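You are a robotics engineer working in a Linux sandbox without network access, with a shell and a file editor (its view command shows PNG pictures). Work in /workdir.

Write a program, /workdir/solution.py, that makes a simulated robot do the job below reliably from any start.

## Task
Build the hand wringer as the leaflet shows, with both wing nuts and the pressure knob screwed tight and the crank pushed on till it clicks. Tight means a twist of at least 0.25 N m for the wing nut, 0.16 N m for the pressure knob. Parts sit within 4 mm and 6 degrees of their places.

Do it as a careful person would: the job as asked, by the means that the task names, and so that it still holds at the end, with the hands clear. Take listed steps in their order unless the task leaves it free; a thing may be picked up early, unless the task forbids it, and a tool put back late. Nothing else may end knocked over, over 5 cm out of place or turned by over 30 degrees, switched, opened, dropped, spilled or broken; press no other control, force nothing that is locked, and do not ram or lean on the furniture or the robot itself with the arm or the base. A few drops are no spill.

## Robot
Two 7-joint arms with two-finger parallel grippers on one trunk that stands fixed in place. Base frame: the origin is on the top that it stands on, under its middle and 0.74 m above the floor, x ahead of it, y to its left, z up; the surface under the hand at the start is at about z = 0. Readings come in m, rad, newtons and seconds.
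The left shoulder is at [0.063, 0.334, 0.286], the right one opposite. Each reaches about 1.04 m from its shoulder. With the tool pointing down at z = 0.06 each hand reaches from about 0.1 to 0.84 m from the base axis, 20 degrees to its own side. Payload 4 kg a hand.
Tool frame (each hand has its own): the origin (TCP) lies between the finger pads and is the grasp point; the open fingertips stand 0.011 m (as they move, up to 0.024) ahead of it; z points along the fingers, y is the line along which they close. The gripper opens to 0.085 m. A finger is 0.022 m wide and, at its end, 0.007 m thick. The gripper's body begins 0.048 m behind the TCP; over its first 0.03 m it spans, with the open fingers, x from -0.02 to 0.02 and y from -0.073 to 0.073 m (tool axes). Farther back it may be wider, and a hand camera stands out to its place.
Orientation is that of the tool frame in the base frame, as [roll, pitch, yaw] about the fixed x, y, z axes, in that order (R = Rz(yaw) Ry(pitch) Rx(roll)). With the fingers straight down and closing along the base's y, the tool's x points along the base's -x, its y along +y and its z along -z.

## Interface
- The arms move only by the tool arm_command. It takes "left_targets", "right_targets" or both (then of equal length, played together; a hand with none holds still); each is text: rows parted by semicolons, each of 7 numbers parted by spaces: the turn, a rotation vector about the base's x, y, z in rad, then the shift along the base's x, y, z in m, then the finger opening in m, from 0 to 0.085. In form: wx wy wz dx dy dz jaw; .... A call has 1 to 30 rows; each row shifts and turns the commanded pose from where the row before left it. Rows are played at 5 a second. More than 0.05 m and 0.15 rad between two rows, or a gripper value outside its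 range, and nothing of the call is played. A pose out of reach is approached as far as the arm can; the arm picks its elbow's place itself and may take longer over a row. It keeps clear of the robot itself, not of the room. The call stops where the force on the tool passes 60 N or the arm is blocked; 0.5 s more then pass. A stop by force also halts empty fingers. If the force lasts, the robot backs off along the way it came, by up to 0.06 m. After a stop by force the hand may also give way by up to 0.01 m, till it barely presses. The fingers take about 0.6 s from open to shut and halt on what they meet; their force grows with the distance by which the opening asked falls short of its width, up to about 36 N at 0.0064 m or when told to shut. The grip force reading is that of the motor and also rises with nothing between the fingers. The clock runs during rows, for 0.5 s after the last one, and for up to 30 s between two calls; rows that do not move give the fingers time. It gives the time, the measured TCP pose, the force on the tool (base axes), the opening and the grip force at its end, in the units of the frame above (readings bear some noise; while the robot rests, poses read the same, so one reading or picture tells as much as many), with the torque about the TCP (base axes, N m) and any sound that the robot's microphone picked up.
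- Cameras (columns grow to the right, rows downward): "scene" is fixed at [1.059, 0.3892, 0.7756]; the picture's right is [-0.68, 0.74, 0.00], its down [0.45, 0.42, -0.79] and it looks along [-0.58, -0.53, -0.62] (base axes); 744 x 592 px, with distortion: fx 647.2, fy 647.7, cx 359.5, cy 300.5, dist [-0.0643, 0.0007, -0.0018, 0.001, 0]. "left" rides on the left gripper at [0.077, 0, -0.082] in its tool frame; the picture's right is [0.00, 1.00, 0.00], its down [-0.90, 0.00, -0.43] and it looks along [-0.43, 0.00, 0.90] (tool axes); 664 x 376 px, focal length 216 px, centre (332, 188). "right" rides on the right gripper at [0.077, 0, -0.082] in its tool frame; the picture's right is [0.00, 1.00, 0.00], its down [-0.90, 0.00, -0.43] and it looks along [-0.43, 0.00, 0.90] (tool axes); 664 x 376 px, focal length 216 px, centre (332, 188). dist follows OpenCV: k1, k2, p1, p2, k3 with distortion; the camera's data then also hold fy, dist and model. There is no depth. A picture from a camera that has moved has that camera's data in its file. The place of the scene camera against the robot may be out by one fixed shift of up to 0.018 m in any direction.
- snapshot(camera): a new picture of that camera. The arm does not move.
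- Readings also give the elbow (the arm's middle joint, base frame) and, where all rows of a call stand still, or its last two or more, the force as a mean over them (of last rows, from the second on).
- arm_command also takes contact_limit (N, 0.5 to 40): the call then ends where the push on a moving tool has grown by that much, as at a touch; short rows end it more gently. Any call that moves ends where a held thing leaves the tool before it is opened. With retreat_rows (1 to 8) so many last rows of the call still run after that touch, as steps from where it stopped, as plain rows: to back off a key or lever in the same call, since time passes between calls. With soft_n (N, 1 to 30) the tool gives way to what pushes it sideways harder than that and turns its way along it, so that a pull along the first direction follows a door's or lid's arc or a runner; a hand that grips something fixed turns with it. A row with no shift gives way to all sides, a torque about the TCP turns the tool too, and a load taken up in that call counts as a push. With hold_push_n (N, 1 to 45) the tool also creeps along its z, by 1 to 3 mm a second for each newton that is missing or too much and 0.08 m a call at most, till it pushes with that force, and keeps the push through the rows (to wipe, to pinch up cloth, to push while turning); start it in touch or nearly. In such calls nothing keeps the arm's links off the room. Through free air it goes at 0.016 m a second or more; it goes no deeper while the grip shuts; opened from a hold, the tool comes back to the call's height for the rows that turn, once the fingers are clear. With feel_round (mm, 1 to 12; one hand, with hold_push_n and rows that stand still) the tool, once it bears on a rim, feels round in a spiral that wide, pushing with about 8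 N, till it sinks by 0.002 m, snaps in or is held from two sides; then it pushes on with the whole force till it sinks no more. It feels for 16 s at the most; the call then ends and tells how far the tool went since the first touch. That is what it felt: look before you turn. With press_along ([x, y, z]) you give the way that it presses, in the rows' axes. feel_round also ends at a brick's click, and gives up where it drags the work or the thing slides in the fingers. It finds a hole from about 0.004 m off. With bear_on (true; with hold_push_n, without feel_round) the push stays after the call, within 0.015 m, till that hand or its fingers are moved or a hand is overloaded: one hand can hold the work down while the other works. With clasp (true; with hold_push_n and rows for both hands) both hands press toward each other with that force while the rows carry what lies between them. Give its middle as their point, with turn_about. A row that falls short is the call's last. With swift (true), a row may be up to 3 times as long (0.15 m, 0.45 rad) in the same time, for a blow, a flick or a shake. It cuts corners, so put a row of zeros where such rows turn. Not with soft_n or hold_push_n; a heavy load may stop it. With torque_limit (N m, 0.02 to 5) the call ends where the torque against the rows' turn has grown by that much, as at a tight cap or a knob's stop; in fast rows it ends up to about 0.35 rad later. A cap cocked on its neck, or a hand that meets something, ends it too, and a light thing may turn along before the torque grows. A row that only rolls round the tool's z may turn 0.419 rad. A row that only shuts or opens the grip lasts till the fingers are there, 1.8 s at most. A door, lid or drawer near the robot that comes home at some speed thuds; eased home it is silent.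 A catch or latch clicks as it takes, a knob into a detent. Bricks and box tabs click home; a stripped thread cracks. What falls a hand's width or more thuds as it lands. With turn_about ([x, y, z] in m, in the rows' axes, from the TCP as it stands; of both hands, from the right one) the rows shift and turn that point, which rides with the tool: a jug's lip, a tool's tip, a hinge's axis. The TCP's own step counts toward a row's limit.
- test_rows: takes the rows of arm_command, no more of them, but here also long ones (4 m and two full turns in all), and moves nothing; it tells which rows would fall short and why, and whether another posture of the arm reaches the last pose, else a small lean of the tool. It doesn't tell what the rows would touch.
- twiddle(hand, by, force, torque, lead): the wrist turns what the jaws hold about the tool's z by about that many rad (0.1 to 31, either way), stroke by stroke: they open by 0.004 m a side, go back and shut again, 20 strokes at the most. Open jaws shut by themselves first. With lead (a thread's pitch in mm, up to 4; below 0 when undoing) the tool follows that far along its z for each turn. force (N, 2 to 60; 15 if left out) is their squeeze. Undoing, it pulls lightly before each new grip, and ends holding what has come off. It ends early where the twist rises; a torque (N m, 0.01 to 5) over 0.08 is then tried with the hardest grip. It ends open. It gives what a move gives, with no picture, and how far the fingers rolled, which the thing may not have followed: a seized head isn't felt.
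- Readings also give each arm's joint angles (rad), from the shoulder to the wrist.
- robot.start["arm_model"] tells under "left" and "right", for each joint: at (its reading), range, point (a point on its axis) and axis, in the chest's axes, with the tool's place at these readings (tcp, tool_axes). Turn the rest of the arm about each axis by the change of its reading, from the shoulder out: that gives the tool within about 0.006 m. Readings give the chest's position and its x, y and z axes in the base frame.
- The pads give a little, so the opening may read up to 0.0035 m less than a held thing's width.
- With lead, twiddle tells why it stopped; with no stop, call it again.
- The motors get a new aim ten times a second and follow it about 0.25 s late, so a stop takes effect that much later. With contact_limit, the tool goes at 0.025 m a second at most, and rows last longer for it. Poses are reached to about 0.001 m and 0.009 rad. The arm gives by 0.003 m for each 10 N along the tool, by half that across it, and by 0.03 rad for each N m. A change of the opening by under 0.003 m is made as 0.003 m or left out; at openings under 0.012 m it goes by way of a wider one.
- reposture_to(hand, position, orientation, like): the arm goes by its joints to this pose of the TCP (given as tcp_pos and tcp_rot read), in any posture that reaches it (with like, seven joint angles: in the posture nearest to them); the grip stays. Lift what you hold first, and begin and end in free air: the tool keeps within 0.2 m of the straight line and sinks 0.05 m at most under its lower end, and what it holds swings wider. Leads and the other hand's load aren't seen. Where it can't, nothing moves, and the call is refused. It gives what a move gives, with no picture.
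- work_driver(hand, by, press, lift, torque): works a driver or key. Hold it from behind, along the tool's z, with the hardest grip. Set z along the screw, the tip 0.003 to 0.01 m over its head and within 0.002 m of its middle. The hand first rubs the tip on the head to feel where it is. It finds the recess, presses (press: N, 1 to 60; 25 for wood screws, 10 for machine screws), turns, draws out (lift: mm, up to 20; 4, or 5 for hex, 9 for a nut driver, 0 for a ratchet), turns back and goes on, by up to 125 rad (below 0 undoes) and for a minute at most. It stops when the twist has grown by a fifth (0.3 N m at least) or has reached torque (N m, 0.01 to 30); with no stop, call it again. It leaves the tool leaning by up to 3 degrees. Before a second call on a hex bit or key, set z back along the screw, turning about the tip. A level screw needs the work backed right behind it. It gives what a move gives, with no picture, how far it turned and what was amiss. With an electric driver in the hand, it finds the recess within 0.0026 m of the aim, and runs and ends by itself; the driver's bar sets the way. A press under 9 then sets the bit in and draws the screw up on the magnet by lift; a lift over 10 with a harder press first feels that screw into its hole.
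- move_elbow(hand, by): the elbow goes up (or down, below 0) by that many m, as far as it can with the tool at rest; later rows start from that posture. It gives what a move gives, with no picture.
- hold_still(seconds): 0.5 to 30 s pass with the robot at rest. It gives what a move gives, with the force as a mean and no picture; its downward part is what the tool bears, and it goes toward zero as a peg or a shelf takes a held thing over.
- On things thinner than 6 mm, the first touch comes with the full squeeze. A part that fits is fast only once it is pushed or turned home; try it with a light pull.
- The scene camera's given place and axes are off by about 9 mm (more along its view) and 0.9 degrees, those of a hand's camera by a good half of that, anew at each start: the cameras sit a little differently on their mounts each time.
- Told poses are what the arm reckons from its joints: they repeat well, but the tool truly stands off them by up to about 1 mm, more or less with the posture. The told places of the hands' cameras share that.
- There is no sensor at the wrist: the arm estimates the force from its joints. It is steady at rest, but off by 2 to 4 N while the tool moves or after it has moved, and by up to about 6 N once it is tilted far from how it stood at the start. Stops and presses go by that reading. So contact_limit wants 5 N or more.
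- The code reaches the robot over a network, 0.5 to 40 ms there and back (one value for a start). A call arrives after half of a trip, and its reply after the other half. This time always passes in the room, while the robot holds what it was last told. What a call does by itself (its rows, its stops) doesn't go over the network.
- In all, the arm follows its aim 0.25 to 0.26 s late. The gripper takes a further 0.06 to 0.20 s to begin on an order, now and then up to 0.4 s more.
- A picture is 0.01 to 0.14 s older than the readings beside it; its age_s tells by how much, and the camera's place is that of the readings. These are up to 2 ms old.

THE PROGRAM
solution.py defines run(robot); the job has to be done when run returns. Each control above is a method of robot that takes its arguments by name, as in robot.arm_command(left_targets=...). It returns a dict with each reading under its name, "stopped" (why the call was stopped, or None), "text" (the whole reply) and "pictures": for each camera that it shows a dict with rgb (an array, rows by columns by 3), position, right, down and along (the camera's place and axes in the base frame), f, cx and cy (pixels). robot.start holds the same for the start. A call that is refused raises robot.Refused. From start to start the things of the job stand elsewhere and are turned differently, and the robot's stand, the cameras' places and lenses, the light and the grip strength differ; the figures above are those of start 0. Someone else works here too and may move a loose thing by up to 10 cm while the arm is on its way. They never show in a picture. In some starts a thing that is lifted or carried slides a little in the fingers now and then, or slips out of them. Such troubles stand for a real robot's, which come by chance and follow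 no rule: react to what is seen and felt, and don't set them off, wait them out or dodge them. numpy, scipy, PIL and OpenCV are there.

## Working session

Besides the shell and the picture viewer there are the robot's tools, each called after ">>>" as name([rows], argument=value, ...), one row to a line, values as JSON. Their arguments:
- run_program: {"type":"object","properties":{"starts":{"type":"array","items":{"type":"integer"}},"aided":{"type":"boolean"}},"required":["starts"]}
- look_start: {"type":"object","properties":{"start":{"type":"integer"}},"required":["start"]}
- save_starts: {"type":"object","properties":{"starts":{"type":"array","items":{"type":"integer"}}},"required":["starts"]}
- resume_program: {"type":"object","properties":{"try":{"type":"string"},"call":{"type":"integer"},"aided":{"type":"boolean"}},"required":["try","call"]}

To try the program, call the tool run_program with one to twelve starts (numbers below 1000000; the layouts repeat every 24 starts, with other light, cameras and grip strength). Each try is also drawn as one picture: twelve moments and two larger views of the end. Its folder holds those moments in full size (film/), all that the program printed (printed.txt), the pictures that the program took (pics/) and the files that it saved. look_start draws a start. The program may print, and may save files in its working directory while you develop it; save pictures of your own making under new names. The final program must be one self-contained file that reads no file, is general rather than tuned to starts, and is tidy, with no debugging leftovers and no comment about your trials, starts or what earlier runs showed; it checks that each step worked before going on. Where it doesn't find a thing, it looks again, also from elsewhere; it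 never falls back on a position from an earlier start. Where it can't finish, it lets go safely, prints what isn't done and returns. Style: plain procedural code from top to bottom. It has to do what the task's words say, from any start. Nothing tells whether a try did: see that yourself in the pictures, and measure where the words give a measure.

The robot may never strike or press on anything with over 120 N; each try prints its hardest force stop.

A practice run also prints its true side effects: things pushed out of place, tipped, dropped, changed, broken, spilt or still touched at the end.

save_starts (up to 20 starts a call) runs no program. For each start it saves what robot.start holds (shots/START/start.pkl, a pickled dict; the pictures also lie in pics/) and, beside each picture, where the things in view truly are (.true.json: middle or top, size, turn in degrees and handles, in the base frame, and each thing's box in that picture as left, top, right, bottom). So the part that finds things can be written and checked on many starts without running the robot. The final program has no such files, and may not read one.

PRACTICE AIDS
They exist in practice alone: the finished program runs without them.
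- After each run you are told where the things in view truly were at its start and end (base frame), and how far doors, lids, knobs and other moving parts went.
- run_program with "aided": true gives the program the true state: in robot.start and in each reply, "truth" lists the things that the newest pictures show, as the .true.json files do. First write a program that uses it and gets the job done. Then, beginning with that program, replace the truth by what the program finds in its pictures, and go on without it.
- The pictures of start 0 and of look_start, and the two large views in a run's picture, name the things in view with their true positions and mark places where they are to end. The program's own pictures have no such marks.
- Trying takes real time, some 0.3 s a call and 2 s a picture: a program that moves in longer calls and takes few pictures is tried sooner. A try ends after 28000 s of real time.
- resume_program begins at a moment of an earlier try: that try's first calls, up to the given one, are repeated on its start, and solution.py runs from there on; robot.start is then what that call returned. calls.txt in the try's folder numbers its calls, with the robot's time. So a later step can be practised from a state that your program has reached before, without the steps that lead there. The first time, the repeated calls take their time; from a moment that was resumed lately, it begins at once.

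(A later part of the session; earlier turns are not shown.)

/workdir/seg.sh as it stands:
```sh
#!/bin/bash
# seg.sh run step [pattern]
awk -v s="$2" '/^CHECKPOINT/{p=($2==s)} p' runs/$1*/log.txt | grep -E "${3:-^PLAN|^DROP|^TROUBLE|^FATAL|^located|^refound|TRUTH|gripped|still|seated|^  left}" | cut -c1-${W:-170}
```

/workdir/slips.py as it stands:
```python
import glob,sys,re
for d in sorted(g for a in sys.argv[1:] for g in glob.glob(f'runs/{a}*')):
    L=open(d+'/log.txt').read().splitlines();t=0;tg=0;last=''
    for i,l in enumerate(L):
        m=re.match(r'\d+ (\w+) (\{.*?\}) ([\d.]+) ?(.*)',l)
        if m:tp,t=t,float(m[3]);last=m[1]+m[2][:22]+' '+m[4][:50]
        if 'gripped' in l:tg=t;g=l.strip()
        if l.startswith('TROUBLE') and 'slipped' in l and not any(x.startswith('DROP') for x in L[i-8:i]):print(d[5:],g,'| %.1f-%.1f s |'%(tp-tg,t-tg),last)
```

>>> run_program(starts=[160,161,162,163,164,165,166,167,168,169,170,171])

```text
start 160: the program ran to its end; ended at 590 s after 223 calls; force stops 0; side effects: none; picture: runs/038_start160/film.png
truly, at the start (base frame, m): drip pan middle [0.27, 0.117, 0.011], turned 179.0 degrees; lower bearing middle [0.408, -0.39, 0.013], turned 154.0 degrees; upper bearing middle [0.197, -0.45, 0.013], turned 175.0 degrees; lower bearing middle [0.398, -0.322, 0.013], turned -5.0 degrees; upper bearing middle [0.469, -0.334, 0.013], turned 169.0 degrees; lower roller middle [0.289, -0.535, 0.026], turned 79.0 degrees; upper roller middle [0.291, -0.617, 0.026], turned 79.0 degrees; leaf spring middle [0.278, 0.054, 0.01], turned 179.0 degrees; top bar middle [0.353, -0.8, 0.01], turned -137.0 degrees; wringer washer middle [0.461, -0.251, 0.017], turned 86.0 degrees; wringer washer middle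 [0.465, -0.197, 0.017], turned 86.0 degrees; feed board middle [0.261, -0.033, 0.006], turned 165.0 degrees; wing nut middle [0.193, -0.124, 0.011], turned -8.0 degrees; wing nut middle [0.473, 0.032, 0.011], turned -99.0 degrees; pressure knob middle [0.448, -0.098, 0.016], turned 98.0 degrees; wringer crank middle [0.391, 0.218, 0.012], turned 174.0 degrees
truly, at the end (base frame, m): drip pan middle [0.276, -0.289, 0.027], turned 90.0 degrees; lower bearing middle [0.171, 0.03, 0.018], turned 51.0 degrees; upper bearing middle [0.197, -0.45, 0.013], turned 175.0 degrees; lower bearing middle [0.276, -0.402, 0.069], turned -90.0 degrees; upper bearing middle [0.469, -0.334, 0.013], turned 169.0 degrees; lower roller middle [0.289, -0.535, 0.026], turned 79.0 degrees; upper roller middle [0.291, -0.617, 0.026], turned 79.0 degrees; leaf spring middle [0.278, 0.054, 0.01], turned 179.0 degrees; top bar middle [0.353, -0.8, 0.01], turned -137.0 degrees; wringer washer middle [0.461, -0.251, 0.017], turned 86.0 degrees; wringer washer middle [0.465, -0.197, 0.017], turned 86.0 degrees; feed board middle [0.261, -0.033, 0.006], turned 165.0 degrees; wing nut middle [0.193, -0.124, 0.011], turned -8.0 degrees; wing nut middle [0.473, 0.032, 0.011], turned -99.0 degrees; pressure knob middle [0.448, -0.098, 0.016], turned 98.0 degrees; wringer crank middle [0.391, 0.218, 0.012], turned 174.0 degrees
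Trying again: the lower bearing slipped out of the fingers.
Trying again: the right hand found no way to its goal.
Trying again: the right hand found no way to its goal.
Trying again: the left hand found no way to its goal.
Stopped: the left hand found no way to its goal. Not done: lower bearing, lower roller, upper roller, upper bearing, upper bearing, leaf spring, top bar, washer, washer, wing nut, wing nut, pressure knob, feed board, crank.
The left hand isn't clear: the left hand found no way to its goal.

start 161: the program ran to its end; ended at 1912 s after 890 calls; force stops 0; side effects: none; picture: runs/038_start161/film.png
truly, at the start (base frame, m): drip pan middle [0.166, 0.283, 0.011], turned -137.0 degrees; lower bearing middle [0.491, -0.243, 0.013], turned 46.0 degrees; upper bearing middle [0.568, -0.11, 0.013], turned 7.0 degrees; lower bearing middle [0.605, -0.056, 0.013], turned -174.0 degrees; upper bearing middle [0.56, -0.013, 0.013], turned 104.0 degrees; lower roller middle [0.582, -0.259, 0.026], turned 135.0 degrees; upper roller middle [0.651, -0.303, 0.026], turned 135.0 degrees; leaf spring middle [0.206, 0.2, 0.01], turned -134.0 degrees; top bar middle [0.787, -0.366, 0.01], turned -163.0 degrees; wringer washer middle [0.501, 0.04, 0.017], turned 138.0 degrees; wringer washer middle [0.461, 0.076, 0.017], turned 138.0 degrees; feed board middle [0.214, 0.017, 0.006], turned 43.0 degrees; wing nut middle [0.408, -0.007, 0.011], turned -176.0 degrees; wing nut middle [0.27, 0.175, 0.011], turned 19.0 degrees; pressure knob middle [0.24, 0.14, 0.017], turned 76.0 degrees; wringer crank middle [0.349, 0.221, 0.012], turned -97.0 degrees
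truly, at the end (base frame, m): drip pan middle [0.366, -0.118, 0.027], turned -45.0 degrees; lower bearing middle [0.286, -0.038, 0.069], turned -45.0 degrees; upper bearing middle [0.286, -0.038, 0.127], turned 135.0 degrees; lower roller middle [0.354, -0.106, 0.078], turned 45.0 degrees; upper roller middle [0.365, -0.119, 0.118], turned -135.0 degrees; leaf spring middle [0.365, -0.116, 0.149], turned -45.0 degrees; top bar middle [0.364, -0.118, 0.175], turned -45.0 degrees; wringer washer middle [0.457, -0.182, 0.178], turned -7.0 degrees; feed board middle [0.404, -0.077, 0.086], turned 135.0 degrees; wing nut middle [0.457, -0.182, 0.19], turned -68.0 degrees; pressure knob middle [0.364, -0.118, 0.185], turned 18.0 degrees; wringer crank middle [0.238, 0.012, 0.052], turned 45.0 degrees; leaflet middle [0.366, -0.542, 0.133], turned 133.0 degrees
The wringer is built.

start 162: the program ran to its end; ended at 1829 s after 854 calls; force stops 0; side effects: none; picture: runs/038_start162/film.png
truly, at the start (base frame, m): drip pan middle [0.408, 0.188, 0.011], turned 139.0 degrees; lower bearing middle [0.442, -0.475, 0.013], turned -135.0 degrees; upper bearing middle [0.544, -0.444, 0.013], turned 60.0 degrees; lower bearing middle [0.235, -0.483, 0.013], turned -81.0 degrees; upper bearing middle [0.443, -0.246, 0.013], turned -83.0 degrees; lower roller middle [0.35, -0.556, 0.026], turned 96.0 degrees; upper roller middle [0.376, -0.633, 0.026], turned 96.0 degrees; leaf spring middle [0.467, 0.061, 0.01], turned -176.0 degrees; top bar middle [0.431, -0.782, 0.01], turned 3.0 degrees; wringer washer middle [0.52, -0.368, 0.017], turned 77.0 degrees; wringer washer middle [0.532, -0.316, 0.017], turned 77.0 degrees; feed board middle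 [0.338, -0.028, 0.006], turned -175.0 degrees; wing nut middle [0.561, -0.174, 0.011], turned -128.0 degrees; wing nut middle [0.192, -0.16, 0.011], turned -2.0 degrees; pressure knob middle [0.363, -0.015, 0.028], turned -152.0 degrees; wringer crank middle [0.548, -0.035, 0.012], turned -109.0 degrees
truly, at the end (base frame, m): drip pan middle [0.325, -0.288, 0.027], turned 90.0 degrees; lower bearing middle [0.326, -0.179, 0.069], turned 90.0 degrees; upper bearing middle [0.325, -0.178, 0.127], turned 90.0 degrees; lower bearing middle [0.325, -0.402, 0.069], turned -90.0 degrees; upper bearing middle [0.325, -0.402, 0.127], turned 90.0 degrees; lower roller middle [0.325, -0.275, 0.078], turned 0.0 degrees; upper roller middle [0.324, -0.292, 0.118], turned -180.0 degrees; leaf spring middle [0.326, -0.29, 0.149], turned -90.0 degrees; top bar middle [0.325, -0.29, 0.175], turned 90.0 degrees; wringer washer middle [0.345, -0.402, 0.178], turned -38.0 degrees; feed board middle [0.38, -0.29, 0.086], turned 90.0 degrees; wing nut middle [0.306, -0.178, 0.19], turned 113.0 degrees; wing nut middle [0.344, -0.402, 0.19], turned 73.0 degrees; pressure knob middle [0.325, -0.29, 0.185], turned -61.0 degrees; wringer crank middle [0.325, -0.11, 0.052], turned -12.0 degrees; roller rest middle [0.371, -0.594, 0.008], turned 96.0 degrees
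The wringer is built.

start 163: the program ran to its end; ended at 1856 s after 862 calls; force stops 0; side effects: none; picture: runs/038_start163/film.png
truly, at the start (base frame, m): drip pan middle [0.124, 0.208, 0.011], turned 52.0 degrees; lower bearing middle [0.694, -0.138, 0.013], turned 117.0 degrees; upper bearing middle [0.485, -0.052, 0.013], turned 39.0 degrees; lower bearing middle [0.602, -0.054, 0.013], turned 51.0 degrees; upper bearing middle [0.272, 0.024, 0.013], turned -82.0 degrees; lower roller middle [0.569, -0.307, 0.026], turned 131.0 degrees; upper roller middle [0.634, -0.356, 0.026], turned 131.0 degrees; leaf spring middle [0.168, 0.107, 0.01], turned -130.0 degrees; top bar middle [0.768, -0.465, 0.01], turned -132.0 degrees; wringer washer middle [0.523, 0.014, 0.017], turned 126.0 degrees; wringer washer middle [0.491, 0.058, 0.017], turned 126.0 degrees; feed board middle [0.197, 0.05, 0.006], turned -136.0 degrees; wing nut middle [0.213, -0.028, 0.011], turned -167.0 degrees; wing nut middle [0.432, -0.019, 0.011], turned 110.0 degrees; pressure knob middle [0.584, 0.027, 0.017], turned 111.0 degrees; wringer crank middle [0.359, 0.23, 0.012], turned -153.0 degrees
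truly, at the end (base frame, m): drip pan middle [0.399, -0.152, 0.027], turned 135.0 degrees; lower bearing middle [0.321, -0.073, 0.069], turned 135.0 degrees; upper bearing middle [0.321, -0.073, 0.127], turned 135.0 degrees; lower bearing middle [0.479, -0.232, 0.069], turned 135.0 degrees; upper bearing middle [0.479, -0.231, 0.127], turned 135.0 degrees; lower roller middle [0.389, -0.142, 0.078], turned 45.0 degrees; upper roller middle [0.399, -0.153, 0.118], turned 45.0 degrees; leaf spring middle [0.4, -0.151, 0.149], turned 135.0 degrees; top bar middle [0.4, -0.152, 0.175], turned 135.0 degrees; feed board middle [0.439, -0.112, 0.086], turned -45.0 degrees; wing nut middle [0.492, -0.218, 0.19], turned 93.0 degrees; wing nut middle [0.307, -0.086, 0.19], turned -53.0 degrees; pressure knob middle [0.4, -0.152, 0.185], turned 149.0 degrees; wringer crank middle [0.272, -0.025, 0.052], turned -135.0 degrees; leaflet middle [0.402, -0.563, 0.133], turned 144.0 degrees
The wringer is built.

start 164: the program ran to its end; ended at 1876 s after 879 calls; force stops 0; side effects: none; picture: runs/038_start164/film.png
truly, at the start (base frame, m): drip pan middle [0.406, 0.192, 0.011], turned -19.0 degrees; lower bearing middle [0.634, -0.33, 0.013], turned 98.0 degrees; upper bearing middle [0.56, -0.523, 0.013], turned -163.0 degrees; lower bearing middle [0.497, -0.304, 0.013], turned -114.0 degrees; upper bearing middle [0.508, -0.237, 0.013], turned -106.0 degrees; lower roller middle [0.367, -0.431, 0.026], turned 88.0 degrees; upper roller middle [0.381, -0.511, 0.026], turned 88.0 degrees; leaf spring middle [0.238, 0.098, 0.01], turned -88.0 degrees; top bar middle [0.367, -0.745, 0.01], turned 121.0 degrees; wringer washer middle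 [0.586, -0.228, 0.017], turned 85.0 degrees; wringer washer middle [0.59, -0.174, 0.017], turned 85.0 degrees; feed board middle [0.414, 0.044, 0.006], turned -156.0 degrees; wing nut middle [0.508, -0.143, 0.011], turned -163.0 degrees; wing nut middle [0.45, -0.066, 0.011], turned 80.0 degrees; pressure knob middle [0.601, -0.036, 0.025], turned 138.0 degrees; wringer crank middle [0.572, -0.341, 0.012], turned -93.0 degrees
truly, at the end (base frame, m): drip pan middle [0.375, -0.241, 0.027], turned -90.0 degrees; lower bearing middle [0.376, -0.129, 0.069], turned 90.0 degrees; upper bearing middle [0.374, -0.129, 0.127], turned 90.0 degrees; lower bearing middle [0.375, -0.353, 0.069], turned 90.0 degrees; upper bearing middle [0.374, -0.353, 0.127], turned -90.0 degrees; lower roller middle [0.376, -0.225, 0.078], turned 0.0 degrees; upper roller middle [0.374, -0.241, 0.118], turned -180.0 degrees; leaf spring middle [0.376, -0.241, 0.149], turned -90.0 degrees; top bar middle [0.375, -0.239, 0.175], turned -90.0 degrees; wringer washer middle [0.394, -0.352, 0.178], turned -35.0 degrees; wringer washer middle [0.356, -0.128, 0.178], turned -66.0 degrees; feed board middle [0.431, -0.24, 0.086], turned -90.0 degrees; wing nut middle [0.394, -0.352, 0.19], turned -108.0 degrees; wing nut middle [0.356, -0.128, 0.19], turned 132.0 degrees; pressure knob middle [0.375, -0.239, 0.185], turned 111.0 degrees; wringer crank middle [0.373, -0.06, 0.052], turned 180.0 degrees
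The wringer is built.

start 165: the program ran to its end; ended at 1801 s after 863 calls; force stops 0; side effects: none; picture: runs/038_start165/film.png
truly, at the start (base frame, m): drip pan middle [0.171, 0.233, 0.011], turned -108.0 degrees; lower bearing middle [0.43, -0.364, 0.013], turned 142.0 degrees; upper bearing middle [0.467, -0.108, 0.013], turned -131.0 degrees; lower bearing middle [0.321, 0.027, 0.013], turned 138.0 degrees; upper bearing middle [0.558, -0.191, 0.013], turned 75.0 degrees; lower roller middle [0.598, -0.296, 0.026], turned 137.0 degrees; upper roller middle [0.668, -0.338, 0.026], turned 137.0 degrees; leaf spring middle [0.163, 0.085, 0.01], turned -135.0 degrees; top bar middle [0.698, -0.447, 0.01], turned -143.0 degrees; wringer washer middle [0.464, 0.01, 0.017], turned 128.0 degrees; wringer washer middle [0.431, 0.053, 0.017], turned 128.0 degrees; feed board middle [0.198, 0.028, 0.006], turned -135.0 degrees; wing nut middle [0.246, -0.043, 0.011], turned -145.0 degrees; wing nut middle [0.543, -0.123, 0.011], turned 6.0 degrees; pressure knob middle [0.291, -0.023, 0.017], turned 146.0 degrees; wringer crank middle [0.308, 0.171, 0.012], turned -85.0 degrees
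truly, at the end (base frame, m): drip pan middle [0.362, -0.185, 0.027], turned -45.0 degrees; lower bearing middle [0.444, -0.267, 0.069], turned 135.0 degrees; upper bearing middle [0.444, -0.267, 0.127], turned 135.0 degrees; lower bearing middle [0.286, -0.108, 0.069], turned 135.0 degrees; upper bearing middle [0.286, -0.108, 0.127], turned 135.0 degrees; lower roller middle [0.353, -0.177, 0.078], turned 45.0 degrees; upper roller middle [0.365, -0.19, 0.118], turned -135.0 degrees; leaf spring middle [0.366, -0.187, 0.149], turned -45.0 degrees; top bar middle [0.364, -0.187, 0.175], turned 135.0 degrees; wringer washer middle [0.457, -0.253, 0.178], turned -36.0 degrees; wringer washer middle [0.272, -0.121, 0.178], turned 8.0 degrees; feed board middle [0.404, -0.147, 0.086], turned -45.0 degrees; wing nut middle [0.272, -0.122, 0.19], turned -44.0 degrees; wing nut middle [0.457, -0.253, 0.19], turned 95.0 degrees; pressure knob middle [0.364, -0.187, 0.185], turned -82.0 degrees; wringer crank middle [0.237, -0.06, 0.052], turned -134.0 degrees
The wringer is built.

start 166: the program ran to its end; ended at 1829 s after 874 calls; force stops 0; side effects: none; picture: runs/038_start166/film.png
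truly, at the start (base frame, m): drip pan middle [0.32, 0.187, 0.011], turned 1.0 degrees; lower bearing middle [0.313, -0.19, 0.013], turned 97.0 degrees; upper bearing middle [0.255, -0.423, 0.013], turned -63.0 degrees; lower bearing middle [0.347, -0.304, 0.013], turned 136.0 degrees; upper bearing middle [0.322, -0.364, 0.013], turned -76.0 degrees; lower roller middle [0.243, -0.489, 0.026], turned 90.0 degrees; upper roller middle [0.26, -0.569, 0.026], turned 90.0 degrees; leaf spring middle [0.225, 0.095, 0.01], turned -180.0 degrees; top bar middle [0.256, -0.693, 0.01], turned -157.0 degrees; wringer washer middle [0.404, -0.19, 0.017], turned 91.0 degrees; wringer washer middle [0.403, -0.136, 0.017], turned 91.0 degrees; feed board middle [0.212, 0.031, 0.006], turned 177.0 degrees; wing nut middle [0.317, -0.11, 0.011], turned -37.0 degrees; wing nut middle [0.108, -0.047, 0.011], turned 154.0 degrees; pressure knob middle [0.276, 0.037, 0.028], turned 48.0 degrees; wringer crank middle [0.096, 0.163, 0.012], turned -156.0 degrees
truly, at the end (base frame, m): drip pan middle [0.175, -0.241, 0.027], turned 90.0 degrees; lower bearing middle [0.176, -0.129, 0.069], turned 90.0 degrees; upper bearing middle [0.175, -0.353, 0.126], turned -90.0 degrees; lower bearing middle [0.176, -0.353, 0.069], turned 90.0 degrees; upper bearing middle [0.175, -0.129, 0.127], turned -90.0 degrees; lower roller middle [0.175, -0.225, 0.078], turned 0.0 degrees; upper roller middle [0.174, -0.242, 0.118], turned -179.0 degrees; leaf spring middle [0.176, -0.241, 0.149], turned -90.0 degrees; top bar middle [0.175, -0.24, 0.175], turned -90.0 degrees; wringer washer middle [0.157, -0.128, 0.178], turned -16.0 degrees; wringer washer middle [0.193, -0.352, 0.178], turned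 -43.0 degrees; feed board middle [0.231, -0.24, 0.086], turned 90.0 degrees; wing nut middle [0.156, -0.128, 0.19], turned 153.0 degrees; wing nut middle [0.194, -0.352, 0.19], turned 82.0 degrees; pressure knob middle [0.175, -0.24, 0.185], turned -31.0 degrees; wringer crank middle [0.175, -0.06, 0.052], turned 0.0 degrees
The wringer is built.

start 167: the program ran to its end; ended at 1657 s after 811 calls; force stops 0; side effects: none; picture: runs/038_start167/film.png
truly, at the start (base frame, m): drip pan middle [0.384, 0.152, 0.011], turned 2.0 degrees; lower bearing middle [0.361, -0.376, 0.013], turned -3.0 degrees; upper bearing middle [0.479, -0.379, 0.013], turned -15.0 degrees; lower bearing middle [0.34, -0.284, 0.013], turned -42.0 degrees; upper bearing middle [0.436, -0.464, 0.013], turned 113.0 degrees; lower roller middle [0.205, -0.534, 0.026], turned 101.0 degrees; upper roller middle [0.237, -0.61, 0.026], turned 101.0 degrees; leaf spring middle [0.335, 0.039, 0.01], turned 176.0 degrees; top bar middle [0.308, -0.777, 0.01], turned -2.0 degrees; wringer washer middle [0.452, -0.275, 0.017], turned 105.0 degrees; wringer washer middle [0.439, -0.222, 0.017], turned 105.0 degrees; feed board middle [0.26, -0.02, 0.006], turned -180.0 degrees; wing nut middle [0.443, -0.087, 0.011], turned -167.0 degrees; pressure knob middle [0.316, -0.093, 0.017], turned -109.0 degrees; wringer crank middle [0.187, 0.113, 0.012], turned -179.0 degrees; fittings board middle [0.437, -0.215, 0.018], turned 105.0 degrees
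truly, at the end (base frame, m): drip pan middle [0.225, -0.29, 0.027], turned 90.0 degrees; lower bearing middle [0.226, -0.179, 0.069], turned -90.0 degrees; upper bearing middle [0.225, -0.178, 0.126], turned -90.0 degrees; lower bearing middle [0.225, -0.403, 0.069], turned -90.0 degrees; upper bearing middle [0.225, -0.402, 0.127], turned 90.0 degrees; lower roller middle [0.225, -0.275, 0.078], turned 0.0 degrees; upper roller middle [0.224, -0.292, 0.117], turned 0.0 degrees; leaf spring middle [0.226, -0.29, 0.149], turned 90.0 degrees; top bar middle [0.225, -0.29, 0.175], turned -90.0 degrees; feed board middle [0.281, -0.29, 0.086], turned -90.0 degrees; wing nut middle [0.206, -0.178, 0.19], turned 19.0 degrees; wing nut middle [0.244, -0.402, 0.19], turned -107.0 degrees; pressure knob middle [0.225, -0.29, 0.185], turned -55.0 degrees; wringer crank middle [0.226, -0.11, 0.052], turned 0.0 degrees; roller rest middle [0.229, -0.571, 0.008], turned 101.0 degrees
The wringer is built.

start 168: the program ran to its end; ended at 1769 s after 830 calls; force stops 0; side effects: none; picture: runs/038_start168/film.png
truly, at the start (base frame, m): drip pan middle [0.475, 0.198, 0.011], turned 157.0 degrees; lower bearing middle [0.453, -0.41, 0.013], turned 70.0 degrees; upper bearing middle [0.571, -0.595, 0.013], turned 24.0 degrees; lower bearing middle [0.369, -0.457, 0.013], turned -27.0 degrees; upper bearing middle [0.548, -0.53, 0.013], turned 165.0 degrees; lower roller middle [0.364, -0.537, 0.026], turned 93.0 degrees; upper roller middle [0.386, -0.616, 0.026], turned 93.0 degrees; leaf spring middle [0.372, 0.064, 0.01], turned 178.0 degrees; top bar middle [0.356, -0.77, 0.01], turned 15.0 degrees; wringer washer middle [0.559,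 -0.277, 0.017], turned 89.0 degrees; wringer washer middle [0.56, -0.223, 0.017], turned 89.0 degrees; feed board middle [0.312, -0.044, 0.006], turned -162.0 degrees; wing nut middle [0.497, -0.148, 0.011], turned 93.0 degrees; wing nut middle [0.49, -0.345, 0.011], turned 140.0 degrees; pressure knob middle [0.47, -0.253, 0.017], turned 14.0 degrees; wringer crank middle [0.56, 0.022, 0.012], turned 163.0 degrees
truly, at the end (base frame, m): drip pan middle [0.326, -0.29, 0.027], turned 90.0 degrees; lower bearing middle [0.325, -0.403, 0.069], turned 90.0 degrees; upper bearing middle [0.325, -0.402, 0.127], turned 90.0 degrees; lower bearing middle [0.326, -0.179, 0.069], turned 90.0 degrees; upper bearing middle [0.325, -0.178, 0.127], turned -90.0 degrees; lower roller middle [0.325, -0.275, 0.078], turned 0.0 degrees; upper roller middle [0.324, -0.292, 0.118], turned -180.0 degrees; leaf spring middle [0.326, -0.29, 0.149], turned 90.0 degrees; top bar middle [0.325, -0.29, 0.175], turned 90.0 degrees; wringer washer middle [0.344, -0.402, 0.178], turned -47.0 degrees; wringer washer middle [0.306, -0.178, 0.178], turned -76.0 degrees; feed board middle [0.381, -0.29, 0.086], turned -90.0 degrees; wing nut middle [0.306, -0.178, 0.19], turned -61.0 degrees; wing nut middle [0.344, -0.402, 0.19], turned -119.0 degrees; pressure knob middle [0.325, -0.29, 0.185], turned -57.0 degrees; wringer crank middle [0.326, -0.11, 0.052], turned 0.0 degrees
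The wringer is built.

start 169: the program ran to its end; ended at 1775 s after 830 calls; force stops 0; side effects: none; picture: runs/038_start169/film.png
truly, at the start (base frame, m): drip pan middle [0.245, 0.255, 0.011], turned 3.0 degrees; lower bearing middle [0.438, -0.158, 0.013], turned 4.0 degrees; upper bearing middle [0.521, -0.302, 0.013], turned -55.0 degrees; lower bearing middle [0.461, -0.514, 0.013], turned -167.0 degrees; upper bearing middle [0.434, -0.242, 0.013], turned 26.0 degrees; lower roller middle [0.27, -0.527, 0.026], turned 100.0 degrees; upper roller middle [0.301, -0.603, 0.026], turned 100.0 degrees; leaf spring middle [0.298, 0.071, 0.01], turned 175.0 degrees; top bar middle [0.259, -0.791, 0.01], turned -147.0 degrees; wringer washer middle [0.513, -0.182, 0.017], turned 91.0 degrees; wringer washer middle [0.513, -0.128, 0.017], turned 91.0 degrees; feed board middle [0.283, -0.02, 0.006], turned 12.0 degrees; wing nut middle [0.358, -0.419, 0.011], turned -10.0 degrees; wing nut middle [0.491, 0.012, 0.011], turned -124.0 degrees; pressure knob middle [0.481, -0.411, 0.017], turned -14.0 degrees; wringer crank middle [0.439, 0.179, 0.012], turned -139.0 degrees
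truly, at the end (base frame, m): drip pan middle [0.275, -0.24, 0.027], turned 90.0 degrees; lower bearing middle [0.276, -0.129, 0.069], turned -90.0 degrees; upper bearing middle [0.275, -0.128, 0.127], turned 90.0 degrees; lower bearing middle [0.275, -0.353, 0.069], turned -90.0 degrees; upper bearing middle [0.275, -0.352, 0.127], turned 90.0 degrees; lower roller middle [0.275, -0.225, 0.078], turned 0.0 degrees; upper roller middle [0.274, -0.242, 0.118], turned -180.0 degrees; leaf spring middle [0.276, -0.24, 0.149], turned -90.0 degrees; top bar middle [0.276, -0.24, 0.175], turned 90.0 degrees; wringer washer middle [0.294, -0.352, 0.178], turned -38.0 degrees; wringer washer middle [0.256, -0.128, 0.178], turned 23.0 degrees; feed board middle [0.331, -0.24, 0.086], turned -90.0 degrees; wing nut middle [0.294, -0.352, 0.19], turned 68.0 degrees; wing nut middle [0.256, -0.128, 0.19], turned -50.0 degrees; pressure knob middle [0.276, -0.24, 0.185], turned 133.0 degrees; wringer crank middle [0.276, -0.06, 0.052], turned 0.0 degrees
The wringer is built.

start 170: the program ran to its end; ended at 1966 s after 902 calls; force stops 0; side effects: none; picture: runs/038_start170/film.png
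truly, at the start (base frame, m): drip pan middle [0.46, 0.195, 0.011], turned 176.0 degrees; lower bearing middle [0.449, -0.283, 0.013], turned 174.0 degrees; upper bearing middle [0.516, -0.476, 0.013], turned -103.0 degrees; lower bearing middle [0.447, -0.382, 0.013], turned -99.0 degrees; upper bearing middle [0.56, -0.551, 0.013], turned -142.0 degrees; lower roller middle [0.31, -0.511, 0.026], turned 102.0 degrees; upper roller middle [0.343, -0.586, 0.026], turned 102.0 degrees; leaf spring middle [0.328, 0.047, 0.01], turned -179.0 degrees; top bar middle [0.408, -0.717, 0.01], turned 175.0 degrees; wringer washer middle [0.54, -0.312, 0.017], turned 85.0 degrees; wringer washer middle [0.545, -0.258, 0.017], turned 85.0 degrees; feed board middle [0.324, -0.012, 0.006], turned 179.0 degrees; wing nut middle [0.404, -0.103, 0.011], turned -4.0 degrees; wing nut middle [0.504, -0.031, 0.011], turned 84.0 degrees; pressure knob middle [0.308, -0.118, 0.017], turned 24.0 degrees; wringer crank middle [0.461, -0.189, 0.012], turned 131.0 degrees
truly, at the end (base frame, m): drip pan middle [0.325, -0.288, 0.027], turned 90.0 degrees; lower bearing middle [0.325, -0.403, 0.069], turned -90.0 degrees; upper bearing middle [0.325, -0.179, 0.127], turned -90.0 degrees; lower bearing middle [0.326, -0.179, 0.069], turned -90.0 degrees; upper bearing middle [0.325, -0.402, 0.126], turned -90.0 degrees; lower roller middle [0.325, -0.275, 0.078], turned 0.0 degrees; upper roller middle [0.324, -0.292, 0.118], turned -180.0 degrees; leaf spring middle [0.326, -0.291, 0.149], turned -90.0 degrees; top bar middle [0.326, -0.29, 0.175], turned 90.0 degrees; wringer washer middle [0.344, -0.402, 0.178], turned -38.0 degrees; feed board middle [0.382, -0.29, 0.086], turned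 -90.0 degrees; wing nut middle [0.344, -0.402, 0.19], turned -106.0 degrees; wing nut middle [0.306, -0.178, 0.19], turned -56.0 degrees; pressure knob middle [0.326, -0.29, 0.185], turned -93.0 degrees; wringer crank middle [0.326, -0.11, 0.052], turned 1.0 degrees; roller rest middle [0.335, -0.547, 0.008], turned 102.0 degrees
The wringer is built.

start 171: the program ran to its end; ended at 1849 s after 859 calls; force stops 0; side effects: none; picture: runs/038_start171/film.png
truly, at the start (base frame, m): drip pan middle [0.279, 0.227, 0.011], turned -18.0 degrees; lower bearing middle [0.438, -0.159, 0.013], turned 102.0 degrees; upper bearing middle [0.473, -0.446, 0.013], turned -7.0 degrees; lower bearing middle [0.22, -0.389, 0.013], turned -97.0 degrees; upper bearing middle [0.428, -0.078, 0.013], turned 158.0 degrees; lower roller middle [0.393, -0.539, 0.026], turned 90.0 degrees; upper roller middle [0.41, -0.619, 0.026], turned 90.0 degrees; leaf spring middle [0.275, 0.072, 0.01], turned -169.0 degrees; top bar middle [0.254, -0.802, 0.01], turned 82.0 degrees; wringer washer middle [0.462, -0.372, 0.017], turned 84.0 degrees; wringer washer middle [0.468, -0.318, 0.017], turned 84.0 degrees; feed board middle [0.337, -0.012, 0.006], turned -177.0 degrees; wing nut middle [0.537, -0.203, 0.011], turned -82.0 degrees; wing nut middle [0.521, -0.139, 0.011], turned 25.0 degrees; pressure knob middle [0.345, -0.09, 0.017], turned 51.0 degrees; wringer crank middle [0.56, 0.022, 0.012], turned 38.0 degrees
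truly, at the end (base frame, m): drip pan middle [0.325, -0.289, 0.027], turned 90.0 degrees; lower bearing middle [0.326, -0.179, 0.069], turned 90.0 degrees; upper bearing middle [0.325, -0.403, 0.127], turned 90.0 degrees; lower bearing middle [0.325, -0.403, 0.069], turned -90.0 degrees; upper bearing middle [0.325, -0.179, 0.127], turned -90.0 degrees; lower roller middle [0.325, -0.275, 0.078], turned 0.0 degrees; upper roller middle [0.324, -0.292, 0.118], turned -180.0 degrees; leaf spring middle [0.326, -0.291, 0.149], turned 90.0 degrees; top bar middle [0.325, -0.29, 0.175], turned 90.0 degrees; feed board middle [0.381, -0.29, 0.086], turned -90.0 degrees; wing nut middle [0.344, -0.402, 0.19], turned 60.0 degrees; wing nut middle [0.306, -0.178, 0.19], turned 114.0 degrees; pressure knob middle [0.325, -0.29, 0.185], turned -55.0 degrees; wringer crank middle [0.327, -0.11, 0.052], turned 0.0 degrees; leaflet middle [0.029, -0.629, 0.133], turned 86.0 degrees; roller rest middle [0.41, -0.579, 0.008], turned 90.0 degrees
The wringer is built.
```

```bash
cd /workdir && ./seg.sh 038_start160 2 | cut -c1-220 | grep -v "^picture\|    fit\|registered" | head -60; echo ------; ./seg.sh 038_start162 15 | cut -c1-200 | grep -v "^picture\|registered" | tail -50; python3 slips.py 038 2>/dev/null | head -30
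```

```text
PLAN lower bearing [('right', 1.3, 0.0), ('right', 1.4, 0.0)]  [-0.707  0.    -0.707] [16.082  0.    29.082] 
refound lower bearing 1.86 moved [ 0.104 -0.12   0.467] 0.3 low -0.1
  gripped lower bearing 29.6 of 29.6 31.9
TROUBLE the lower bearing slipped out of the fingers
located lower bearing flat False best 2 0.53 first -1.87
located lower bearing flat False best 12 0.64 first -1.66
located lower bearing flat False best 7 0.75 first 0.19
refound feed board 2.31 moved [ 0.577  0.459 -0.619] 0.1 low -0.9
refound leaf spring 1.75 moved [ 0.771  0.644 -0.415] 0.3 low -0.3
refound wing nut 2.35 moved [ 0.623  0.374 -0.276] 179.9 low -0.5
located lower bearing flat False best 9 0.70 first 0.36
located lower bearing flat False best 15 0.88 first 0.19
refound feed board 2.16 moved [ 1.279  0.532 -0.671] 0.1 low -0.9
refound leaf spring 1.96 moved [ 0.81   0.783 -0.246] 0.2 low -0.3
refound wing nut 2.06 moved [ 1.199  0.429 -0.512] 1.2 low -0.8
PLAN lower bearing [('right', 3.2, 0.0), ('right', 0.0, 0.0)]  [-1.  0. -0.] [28.743  0.    13.   ] [0.287 0.14  0.018]
TROUBLE the right hand found no way to its goal
PLAN lower bearing [('right', 3.8, 0.0), ('right', 0.0, 0.0)]  [-1.  0. -0.] [28.743  0.    13.   ] [0.287 0.14  0.018]
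TROUBLE the right hand found no way to its goal
PLAN lower bearing [('left', 3.1, 0.0), ('left', 0.5, 0.0)]  [1. 0. 0.] [-28.743   0.     13.   ] [0.287 0.14  0.018]
TROUBLE the left hand found no way to its goal
PLAN lower bearing [('left', 3.1, 0.0), ('left', 0.5, 0.0)]  [1. 0. 0.] [-28.743   0.     13.   ] [0.287 0.14  0.018]
  still [0.078 0.178 0.294] 0.20
FATAL the left hand found no way to its goal
------
PLAN crank [('right', 0.2, 0.0), ('right', 1.7, 0.0)]  [ 0.951 -0.309  0.   ] [-16.237  27.276   0.   ] 
refound crank 1.82 moved [-0.442 -0.679 -0.689] 1.8 low -0.7
  gripped crank 24.9 of 25.0 35.9
  left 0.9 slack 0.008
  seated crank [-0.375 -1.31   0.708] 1.1 0.62
038_start160 gripped lower bearing 29.6 of 29.6 31.9 | 12.3-16.0 s | reposture_to{'hand': 'right'} stopped (right hand): the held thing left the tool
```

```bash
cd /workdir && cat src/b_motion.py
```

```text
# ---------------------------------------------------------------- the arms

def order(name, **arguments):
    reply = getattr(STATE["robot"], name)(**arguments)
    if "left_tcp_pos" in reply:
        STATE["reading"] = reply
    if any(row.startswith("heard") and ("snap" in row or "click" in row) for row in reply["text"].splitlines()):
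        STATE["clicked"] = True
    STATE["calls"] = STATE.get("calls", 0) + 1; STATE["truth"] = reply.get("truth") or STATE.get("truth")  # DEV
    log(STATE["calls"], name, {k: v for k, v in arguments.items() if "targets" not in k and k not in ("like", "orientation", "position")}, reply.get("clock"), reply["stopped"] or "", *["NOTE " + l for l in reply["text"].splitlines() if not l.startswith(("left_", "right_", "clock", "chest", "right joints", "left joints", "stopped", "stops so far", "hardest press")) and name != "snapshot"])  # DEV
    return reply


def reading(hand, name):
    return np.array(STATE["reading"][f"{hand}_{name}"])


def tool(hand):
    """The tool's measured pose, brought into line with the places that its camera reports."""
    return pose(reading(hand, "tcp_pos") + STATE[hand]["bias"],
                Rotation.from_euler("xyz", reading(hand, "tcp_rot")).as_matrix())


def set_up_arm(hand):
    """Reads the arm as a ball shoulder, a hinge elbow and a ball wrist."""
    start = STATE["reading"]
    model = start["arm_model"][hand]
    shoulder, elbow, wrist, tcp = np.array([*model["point"][1::2], model["tcp"]])
    links = np.array([elbow - shoulder, wrist - elbow, tcp - wrist])
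    signs = np.ones(7)
    signs[::2] = np.sign(np.sum(np.vstack([Z, links]) * model["axis"][::2], 1))
    arm = STATE[hand] = {"shoulder": shoulder + start["chest position"], "lengths": np.linalg.norm(links, axis=1),
                         "signs": signs, "range": np.array(model["range"]), "flange": np.eye(3),
                         "bias": np.zeros(3), "datum": np.zeros(3), "jaw": 0.085, "held": None, "mount": np.eye(4)}
    arm["aim"] = tool(hand)
    arm["flange"] = forward(hand, model["at"])[0][:3, :3].T @ np.array(model["tool_axes"]).T
    arm["parked"] = arm_spine(hand, posture(hand, parking(hand)))
    STATE["things"].append({"kind": "column", "at": pose(arm["shoulder"] * (1, 1, 0))})


def forward(hand, joints):
    """The tool's pose at these joint angles, and the places of shoulder, elbow and wrist."""
    arm = STATE[hand]
    q = arm["signs"] * joints
    axes, places = np.eye(3), [arm["shoulder"]]
    for angles, length in zip(q[:6].reshape(3, 2), arm["lengths"]):
        axes = axes @ Rotation.from_euler("ZY", angles).as_matrix()
        places.append(places[-1] + length * axes[:, 2])
    return pose(places[3], axes @ turn(Z, np.degrees(q[6]))[:3, :3] @ arm["flange"]), np.array(places[:3])


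def aim_link(axes, direction, bend):
    """The two joint angles that point a link along direction, and the link's axes then."""
    d = np.einsum("nji,nj->ni", axes, direction)
    roll, pitch = np.arctan2(bend * d[:, 1], bend * d[:, 0]), bend * np.arccos(d[:, 2].clip(-1, 1))
    return roll, pitch, axes @ Rotation.from_euler("ZY", np.c_[roll, pitch]).as_matrix()


def postures(hand, T):
    """Joint angles that reach T with the elbow raised and the joints off their stops, each with its strain."""
    arm = STATE[hand]
    upper, fore, last = arm["lengths"]
    span = T[:3, 3] - last * T[:3, 2] - arm["shoulder"]
    far = np.linalg.norm(span)
    if not 0.255 < far < upper + fore - 0.012:
        return np.zeros((0, 7)), np.zeros(0)
    swivel, shoulder_bend, wrist_bend = np.array(list(
        itertools.product(np.radians(np.arange(-80, 81, 10)), (1, -1), (1, -1)))).T
    side = unit(np.cross(Z, span))
    ahead = (upper ** 2 - fore ** 2 + far ** 2) / (2 * far)
    elbow = ahead * span / far + np.sqrt(upper ** 2 - ahead ** 2) * (
        np.outer(np.cos(swivel), np.cross(span / far, side)) + np.outer(np.sin(swivel), side))
    q1, q2, axes = aim_link(np.tile(np.eye(3), (len(elbow), 1, 1)), elbow / upper, shoulder_bend)
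    q3, q4, axes = aim_link(axes, (span - elbow) / fore, 1)
    q5, q6, axes = aim_link(axes, np.tile(T[:3, 2], (len(elbow), 1)), wrist_bend)
    rest = np.einsum("nji,j->ni", axes, T[:3, :3] @ arm["flange"][0])
    q = np.c_[q1, q2, q3, q4, q5, q6, np.arctan2(rest[:, 1], rest[:, 0])] * arm["signs"]
    slack = np.minimum(q - arm["range"][:, 0], arm["range"][:, 1] - q)
    strain = (np.sum((0.45 - slack).clip(0) ** 2, 1) * 10 + swivel ** 2 + 0.3 * q[:, 2] ** 2 + 0.15 * q[:, 4] ** 2
              + 20 * (0.65 - np.abs(q6)).clip(0) ** 2 + 2 * (wrist_bend < 0))
    good = np.all(slack > (0.1, 0.1, 0.1, 0.04, 0.1, 0.08, 0.1), 1) & (elbow[:, 2] > -0.02)
    return q[good], strain[good]


def posture(hand, T, near=None, pull=0.1):
    """The easiest posture that reaches T, drawn toward the joint angles near; None where there is none."""
    q, strain = postures(hand, T)
    if near is not None:
        strain = strain + pull * np.sum((q - near) ** 2, 1)
    return q[strain.argmin()] if len(q) else None


def arm_spine(hand, joints):
    """Points along the middle of the upper arm, the forearm and the wrist."""
    T, places = forward(hand, joints)
    places = np.vstack([places, apply(T, (0, 0, -0.12))])
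    return np.vstack([np.linspace(a, b, 10) for a, b in zip(places, places[1:])])


def link_room(hand, joints, other_joints=None):
    """The room that the links have to spare from the top, the tall things, the trunk and the other arm, which is
    parked or at these joint angles."""
    spine, other = arm_spine(hand, joints), other_hand(hand)
    ours, theirs = (np.linspace(STATE[one]["shoulder"] * (1, 1, 0), STATE[one]["shoulder"], 8) for one in (hand, other))
    theirs = np.vstack([theirs, STATE[other]["parked"] if other_joints is None else arm_spine(other, other_joints)])
    around = min([spine[:20, 2].min()] + [depth_in(SHAPES[thing["kind"]], apply(inv(thing["at"]), spine[2:20]), 0.1)
                                          for thing in all_of("frame", "leaflet")]) - 0.065
    return min(around, 3 * around, cdist(spine, np.linspace(0 * Z, 0.9 * Z, 20)).min() - 0.115,
               cdist(spine, theirs).min() - 0.145, cdist(spine[18:], ours).min() - 0.125)


def room_now(hand, joints):
    return link_room(hand, joints, reading(other_hand(hand), "joint angles"))


def other_hand(hand):
    return HANDS[1 - HANDS.index(hand)]


def loose_things(but=()):
    """The things whose places are known and that no hand holds."""
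    but = [*but, *(STATE[hand]["held"]["thing"] for hand in HANDS if STATE[hand]["held"])]
    return [thing for thing in STATE["things"] if not thing.get("lost") and not any(thing is other for other in but)]


def is_clear(shape, T, margin, things):
    """Whether a shape at T keeps the margin from all these things."""
    if not things:
        return True
    ours = T[:3, :3] @ shape["points"].T + T[:3, 3:]
    theirs = np.array([apply(thing["at"], SHAPES[thing["kind"]]["box"]) for thing in things])
    near = np.all((theirs.max(1) > ours.min(1) - margin) & (theirs.min(1) < ours.max(1) + margin), 1)
    return all(clearance(shape, T, SHAPES[thing["kind"]], thing["at"], margin) >= margin
               for thing in itertools.compress(things, near))


def hand_and_load(hand):
    """The shapes that move with a hand, and their poses in its tool frame."""
    held = STATE[hand]["held"]
    if not held:
        return [(hand_model(STATE[hand]["jaw"]), np.eye(4))]
    return [(hand_model(held["width"]), np.eye(4)), (SHAPES[held["thing"]["kind"]], inv(held["at"]))]


def way_clear(hand, poses, margin, floor):
    """Whether the hand and what it holds keep the margin from everything and stay above the floor at these poses."""
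    things, other = loose_things(), other_hand(hand)
    return all(lowest(shape, T @ offset) > floor and is_clear(shape, T @ offset, margin, things)
               and all(clearance(shape, T @ offset, theirs, tool(other) @ B, margin) >= margin
                       for theirs, B in hand_and_load(other))
               for T in poses for shape, offset in hand_and_load(hand))


def line(A, B, step=0.02):
    count = int(max(distance(A, B) / step, angle(A, B) / 8)) + 1
    return [blend(A, B, (i + 1) / count) for i in range(count)]


def grips_something(hand, least_width):
    return reading(hand, "grip_width") > least_width and reading(hand, "gripper_force") > 0.6


def after_move(hand, reply, goal):
    """Notes where the hand is aimed now, and where what it holds has got to."""
    arm = STATE[hand]
    arrived = not reply["stopped"] and distance(tool(hand), goal) < 0.005 and angle(tool(hand), goal) < 2.5
    arm["aim"] = goal if arrived else tool(hand)
    log("   ", hand, "off", (tool(hand)[:3, 3] - goal[:3, 3]) / MM, "%.1f" % angle(tool(hand), goal), "q", reading(hand, "joint angles"), "F", reading(hand, "wrist_force"), "T", reading(hand, "ft_torque"), "w %.1f" % (reading(hand, "grip_width") / MM))  # DEV
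    for holder in HANDS:
        held = STATE[holder]["held"]
        if held:
            held["thing"]["at"] = STATE[holder]["aim"] @ inv(held["at"])
            dev_drop(holder)  # DEV
            if not grips_something(holder, max(held["width"] - 0.0055, held["width"] / 2)):
                held["thing"]["lost"], STATE[holder]["held"] = True, None
                raise RuntimeError(f"the {held['thing']['kind']} slipped out of the fingers")
    return arrived


def play(hand, count, rotation, offset, **options):
    """Turns and shifts the tool in so many equal rows; tells whether it arrived."""
    start, count = STATE[hand]["aim"], min(count, 30)
    row = " ".join(f"{value:.6f}" for value in (*rotation / count, *offset / count, STATE[hand]["jaw"]))
    reply = order("arm_command", **{f"{hand}_targets": "; ".join([row] * count)}, **options)
    return after_move(hand, reply, pose(offset) @ about(start[:3, 3], nudge([0, 0, 0, *rotation])) @ start)


def glide(hand, goal, step=0.04, **options):
    """Moves the tool along a straight line; tells whether it arrived."""
    start = STATE[hand]["aim"]
    count = int(max(distance(start, goal) / step, angle(start, goal) / 7)) + 1
    return play(hand, count, rotvec(goal @ inv(start)), (goal - start)[:3, 3], **options)


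def roll(hand, radians, ahead=0.0, step=0.17, **options):
    """Turns the tool about the line of its fingers, slowly enough for the wrist alone to follow."""
    z = STATE[hand]["aim"][:3, 2]
    return play(hand, int(abs(radians) / step) + 1, radians * z, ahead * z, **options)


def set_jaw(hand, opening):
    STATE[hand]["jaw"] = float(np.clip(opening, 0, 0.085))
    glide(hand, STATE[hand]["aim"])
    return float(reading(hand, "grip_width"))


def roll_pitch_yaw(T):
    yaw = np.arctan2(T[1, 0], T[0, 0])
    rest = turn(Z, -np.degrees(yaw)) @ T
    return [float(np.arctan2(-rest[1, 2], rest[1, 1])), float(np.arctan2(-rest[2, 0], rest[0, 0])), float(yaw)]


def swing(hand, joints, goal):
    """Moves by the joints to the posture that reaches goal, in stages; tells whether it arrived."""
    start = reading(hand, "joint angles")
    stages = int(np.abs((joints - start) * (1, 1, 1, 1, 1, 1, 0.4)).max() / 0.9) + 1
    for stage in range(1, stages + 1):
        like = start + (joints - start) * stage / stages
        T = goal if stage == stages else forward(hand, like)[0]
        try:
            reply = order("reposture_to", hand=hand, position=(T[:3, 3] - STATE[hand]["bias"]).tolist(), like=like.tolist(),
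                          orientation=roll_pitch_yaw(T))
        except STATE["robot"].Refused as refusal:
            log("refused", hand, reading(hand, "joint angles"), like, tool(hand)[:3, 3], T[:3, 3], reading(other_hand(hand), "joint angles"), STATE[hand]["held"] and STATE[hand]["held"]["thing"]["kind"])  # DEV
            return False
        if not after_move(hand, reply, T):
            return False
    return True


def raised(hand, T, joints, give):
    """T and poses ever higher above it to which the hand has a straight way, each with its posture."""
    found, least = [(T, joints)], min(0, room_now(hand, joints) - 0.003) - give
    inward = unit((STATE[hand]["shoulder"] - T[:3, 3]) * (1, 1, 0))
    for rise in (0.02, 0.045, 0.075, 0.115, 0.165, 0.23, 0.3):
        for way in (Z, Z + 0.5 * inward, Z - T[:3, 2], Z - 0.5 * inward):
            up = pose(rise * way / way[2].clip(1)) @ T
            q = posture(hand, up, joints, 100)
            if (q is not None and np.abs(q - joints).max() < 1.3 and room_now(hand, q) > least
                    and way_clear(hand, line(T, up, 0.03)[1:], 0.001, 0)):
                found.append((up, q))
                break
    return found


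def routes(hand, goal, joints, detours, give):
    """Clear routes to the goal, the shortest first: a straight rise, swings of the joints, a straight way down. The
    links may give up so much of their spare room."""
    here = (STATE[hand]["aim"], reading(hand, "joint angles"))
    least = min(0, room_now(hand, here[1]) - 0.003, room_now(hand, joints) - 0.003) - give

    def swing_clear(start, end, margin=0.02):
        path = np.linspace(start, end, int(np.abs(end - start).max() / 0.07) + 3)[1:]
        return (all(room_now(hand, q) > least for q in path[::2])
                and way_clear(hand, (forward(hand, q)[0] for q in path[::-1]), margin, STATE["floor"]))

    if swing_clear(here[1], joints):
        yield [here, (goal, joints)]
    pairs = sorted(itertools.product(raised(hand, *here, give), raised(hand, goal, joints, give)),
                   key=lambda pair: 2 * max(pair[0][0][2, 3], pair[1][0][2, 3]) + pair[0][0][2, 3] + pair[1][0][2, 3])
    for first, last in pairs[1:]:
        if swing_clear(first[1], last[1]):
            yield [first, last]
    chance = np.random.default_rng(0)
    for margin in ([0.02] * 150 + [0.01] * 250) * detours:
        first, last = pairs[chance.integers(len(pairs))]
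        q = first[1] + (last[1] - first[1]) * chance.random(7) + chance.normal((0, -0.25, 0, 0, 0, 0, 0), 0.3)
        q = q.clip(*(STATE[hand]["range"] + (0.25, -0.25)).T)
        if swing_clear(first[1], q, margin) and swing_clear(q, last[1], margin):
            yield [first, (forward(hand, q)[0], q), last]


def travel(hand, goal, joints=None, detours=True, give=0.0):
    """Takes the hand to goal through free air; tells whether it got there."""
    arm = STATE[hand]
    joints = posture(hand, goal, reading(hand, "joint angles")) if joints is None else joints
    for failures in range(3 * (joints is not None)):
        route = next(itertools.islice(routes(hand, goal, joints, detours, give), failures, None), None)
        if route is None:
            break
        log("route", hand, [T[:3, 3] for T, _ in route], goal[:3, 3])  # DEV
        if ((route[0][0] is arm["aim"] or glide(hand, route[0][0])) and all(swing(hand, q, T) for T, q in route[1:])
                and (route[-1][0] is goal or glide(hand, goal))):
            return True
    return False


def parking(hand):
    side = np.sign(STATE[hand]["shoulder"][1])
    return pose(STATE[hand]["shoulder"] * (1, 1, 0) + (0.22, 0.2 * side, 0.36)) @ turn(Z, -90 * side) @ DOWN


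def go(hand, goal, near=None):
    """Takes the hand to goal, in the posture nearest to the joint angles near; the other gives way if it has to."""
    joints, other = None if near is None else posture(hand, goal, near, 100), other_hand(hand)
    for give in (0, 0.015, 0.03):
        if travel(hand, goal, joints, give=give):
            return
        if (not STATE[other]["held"] and distance(STATE[other]["aim"], parking(other)) > 0.01
                and travel(other, parking(other), give=give) and travel(hand, goal, joints, give=give)):
            return
    raise RuntimeError(f"the {hand} hand found no way to its goal")


def park(hand):
    """Draws the hand back to its own side, out of the other's way."""
    if distance(STATE[hand]["aim"], parking(hand)) > 0.01:
        go(hand, parking(hand))
```

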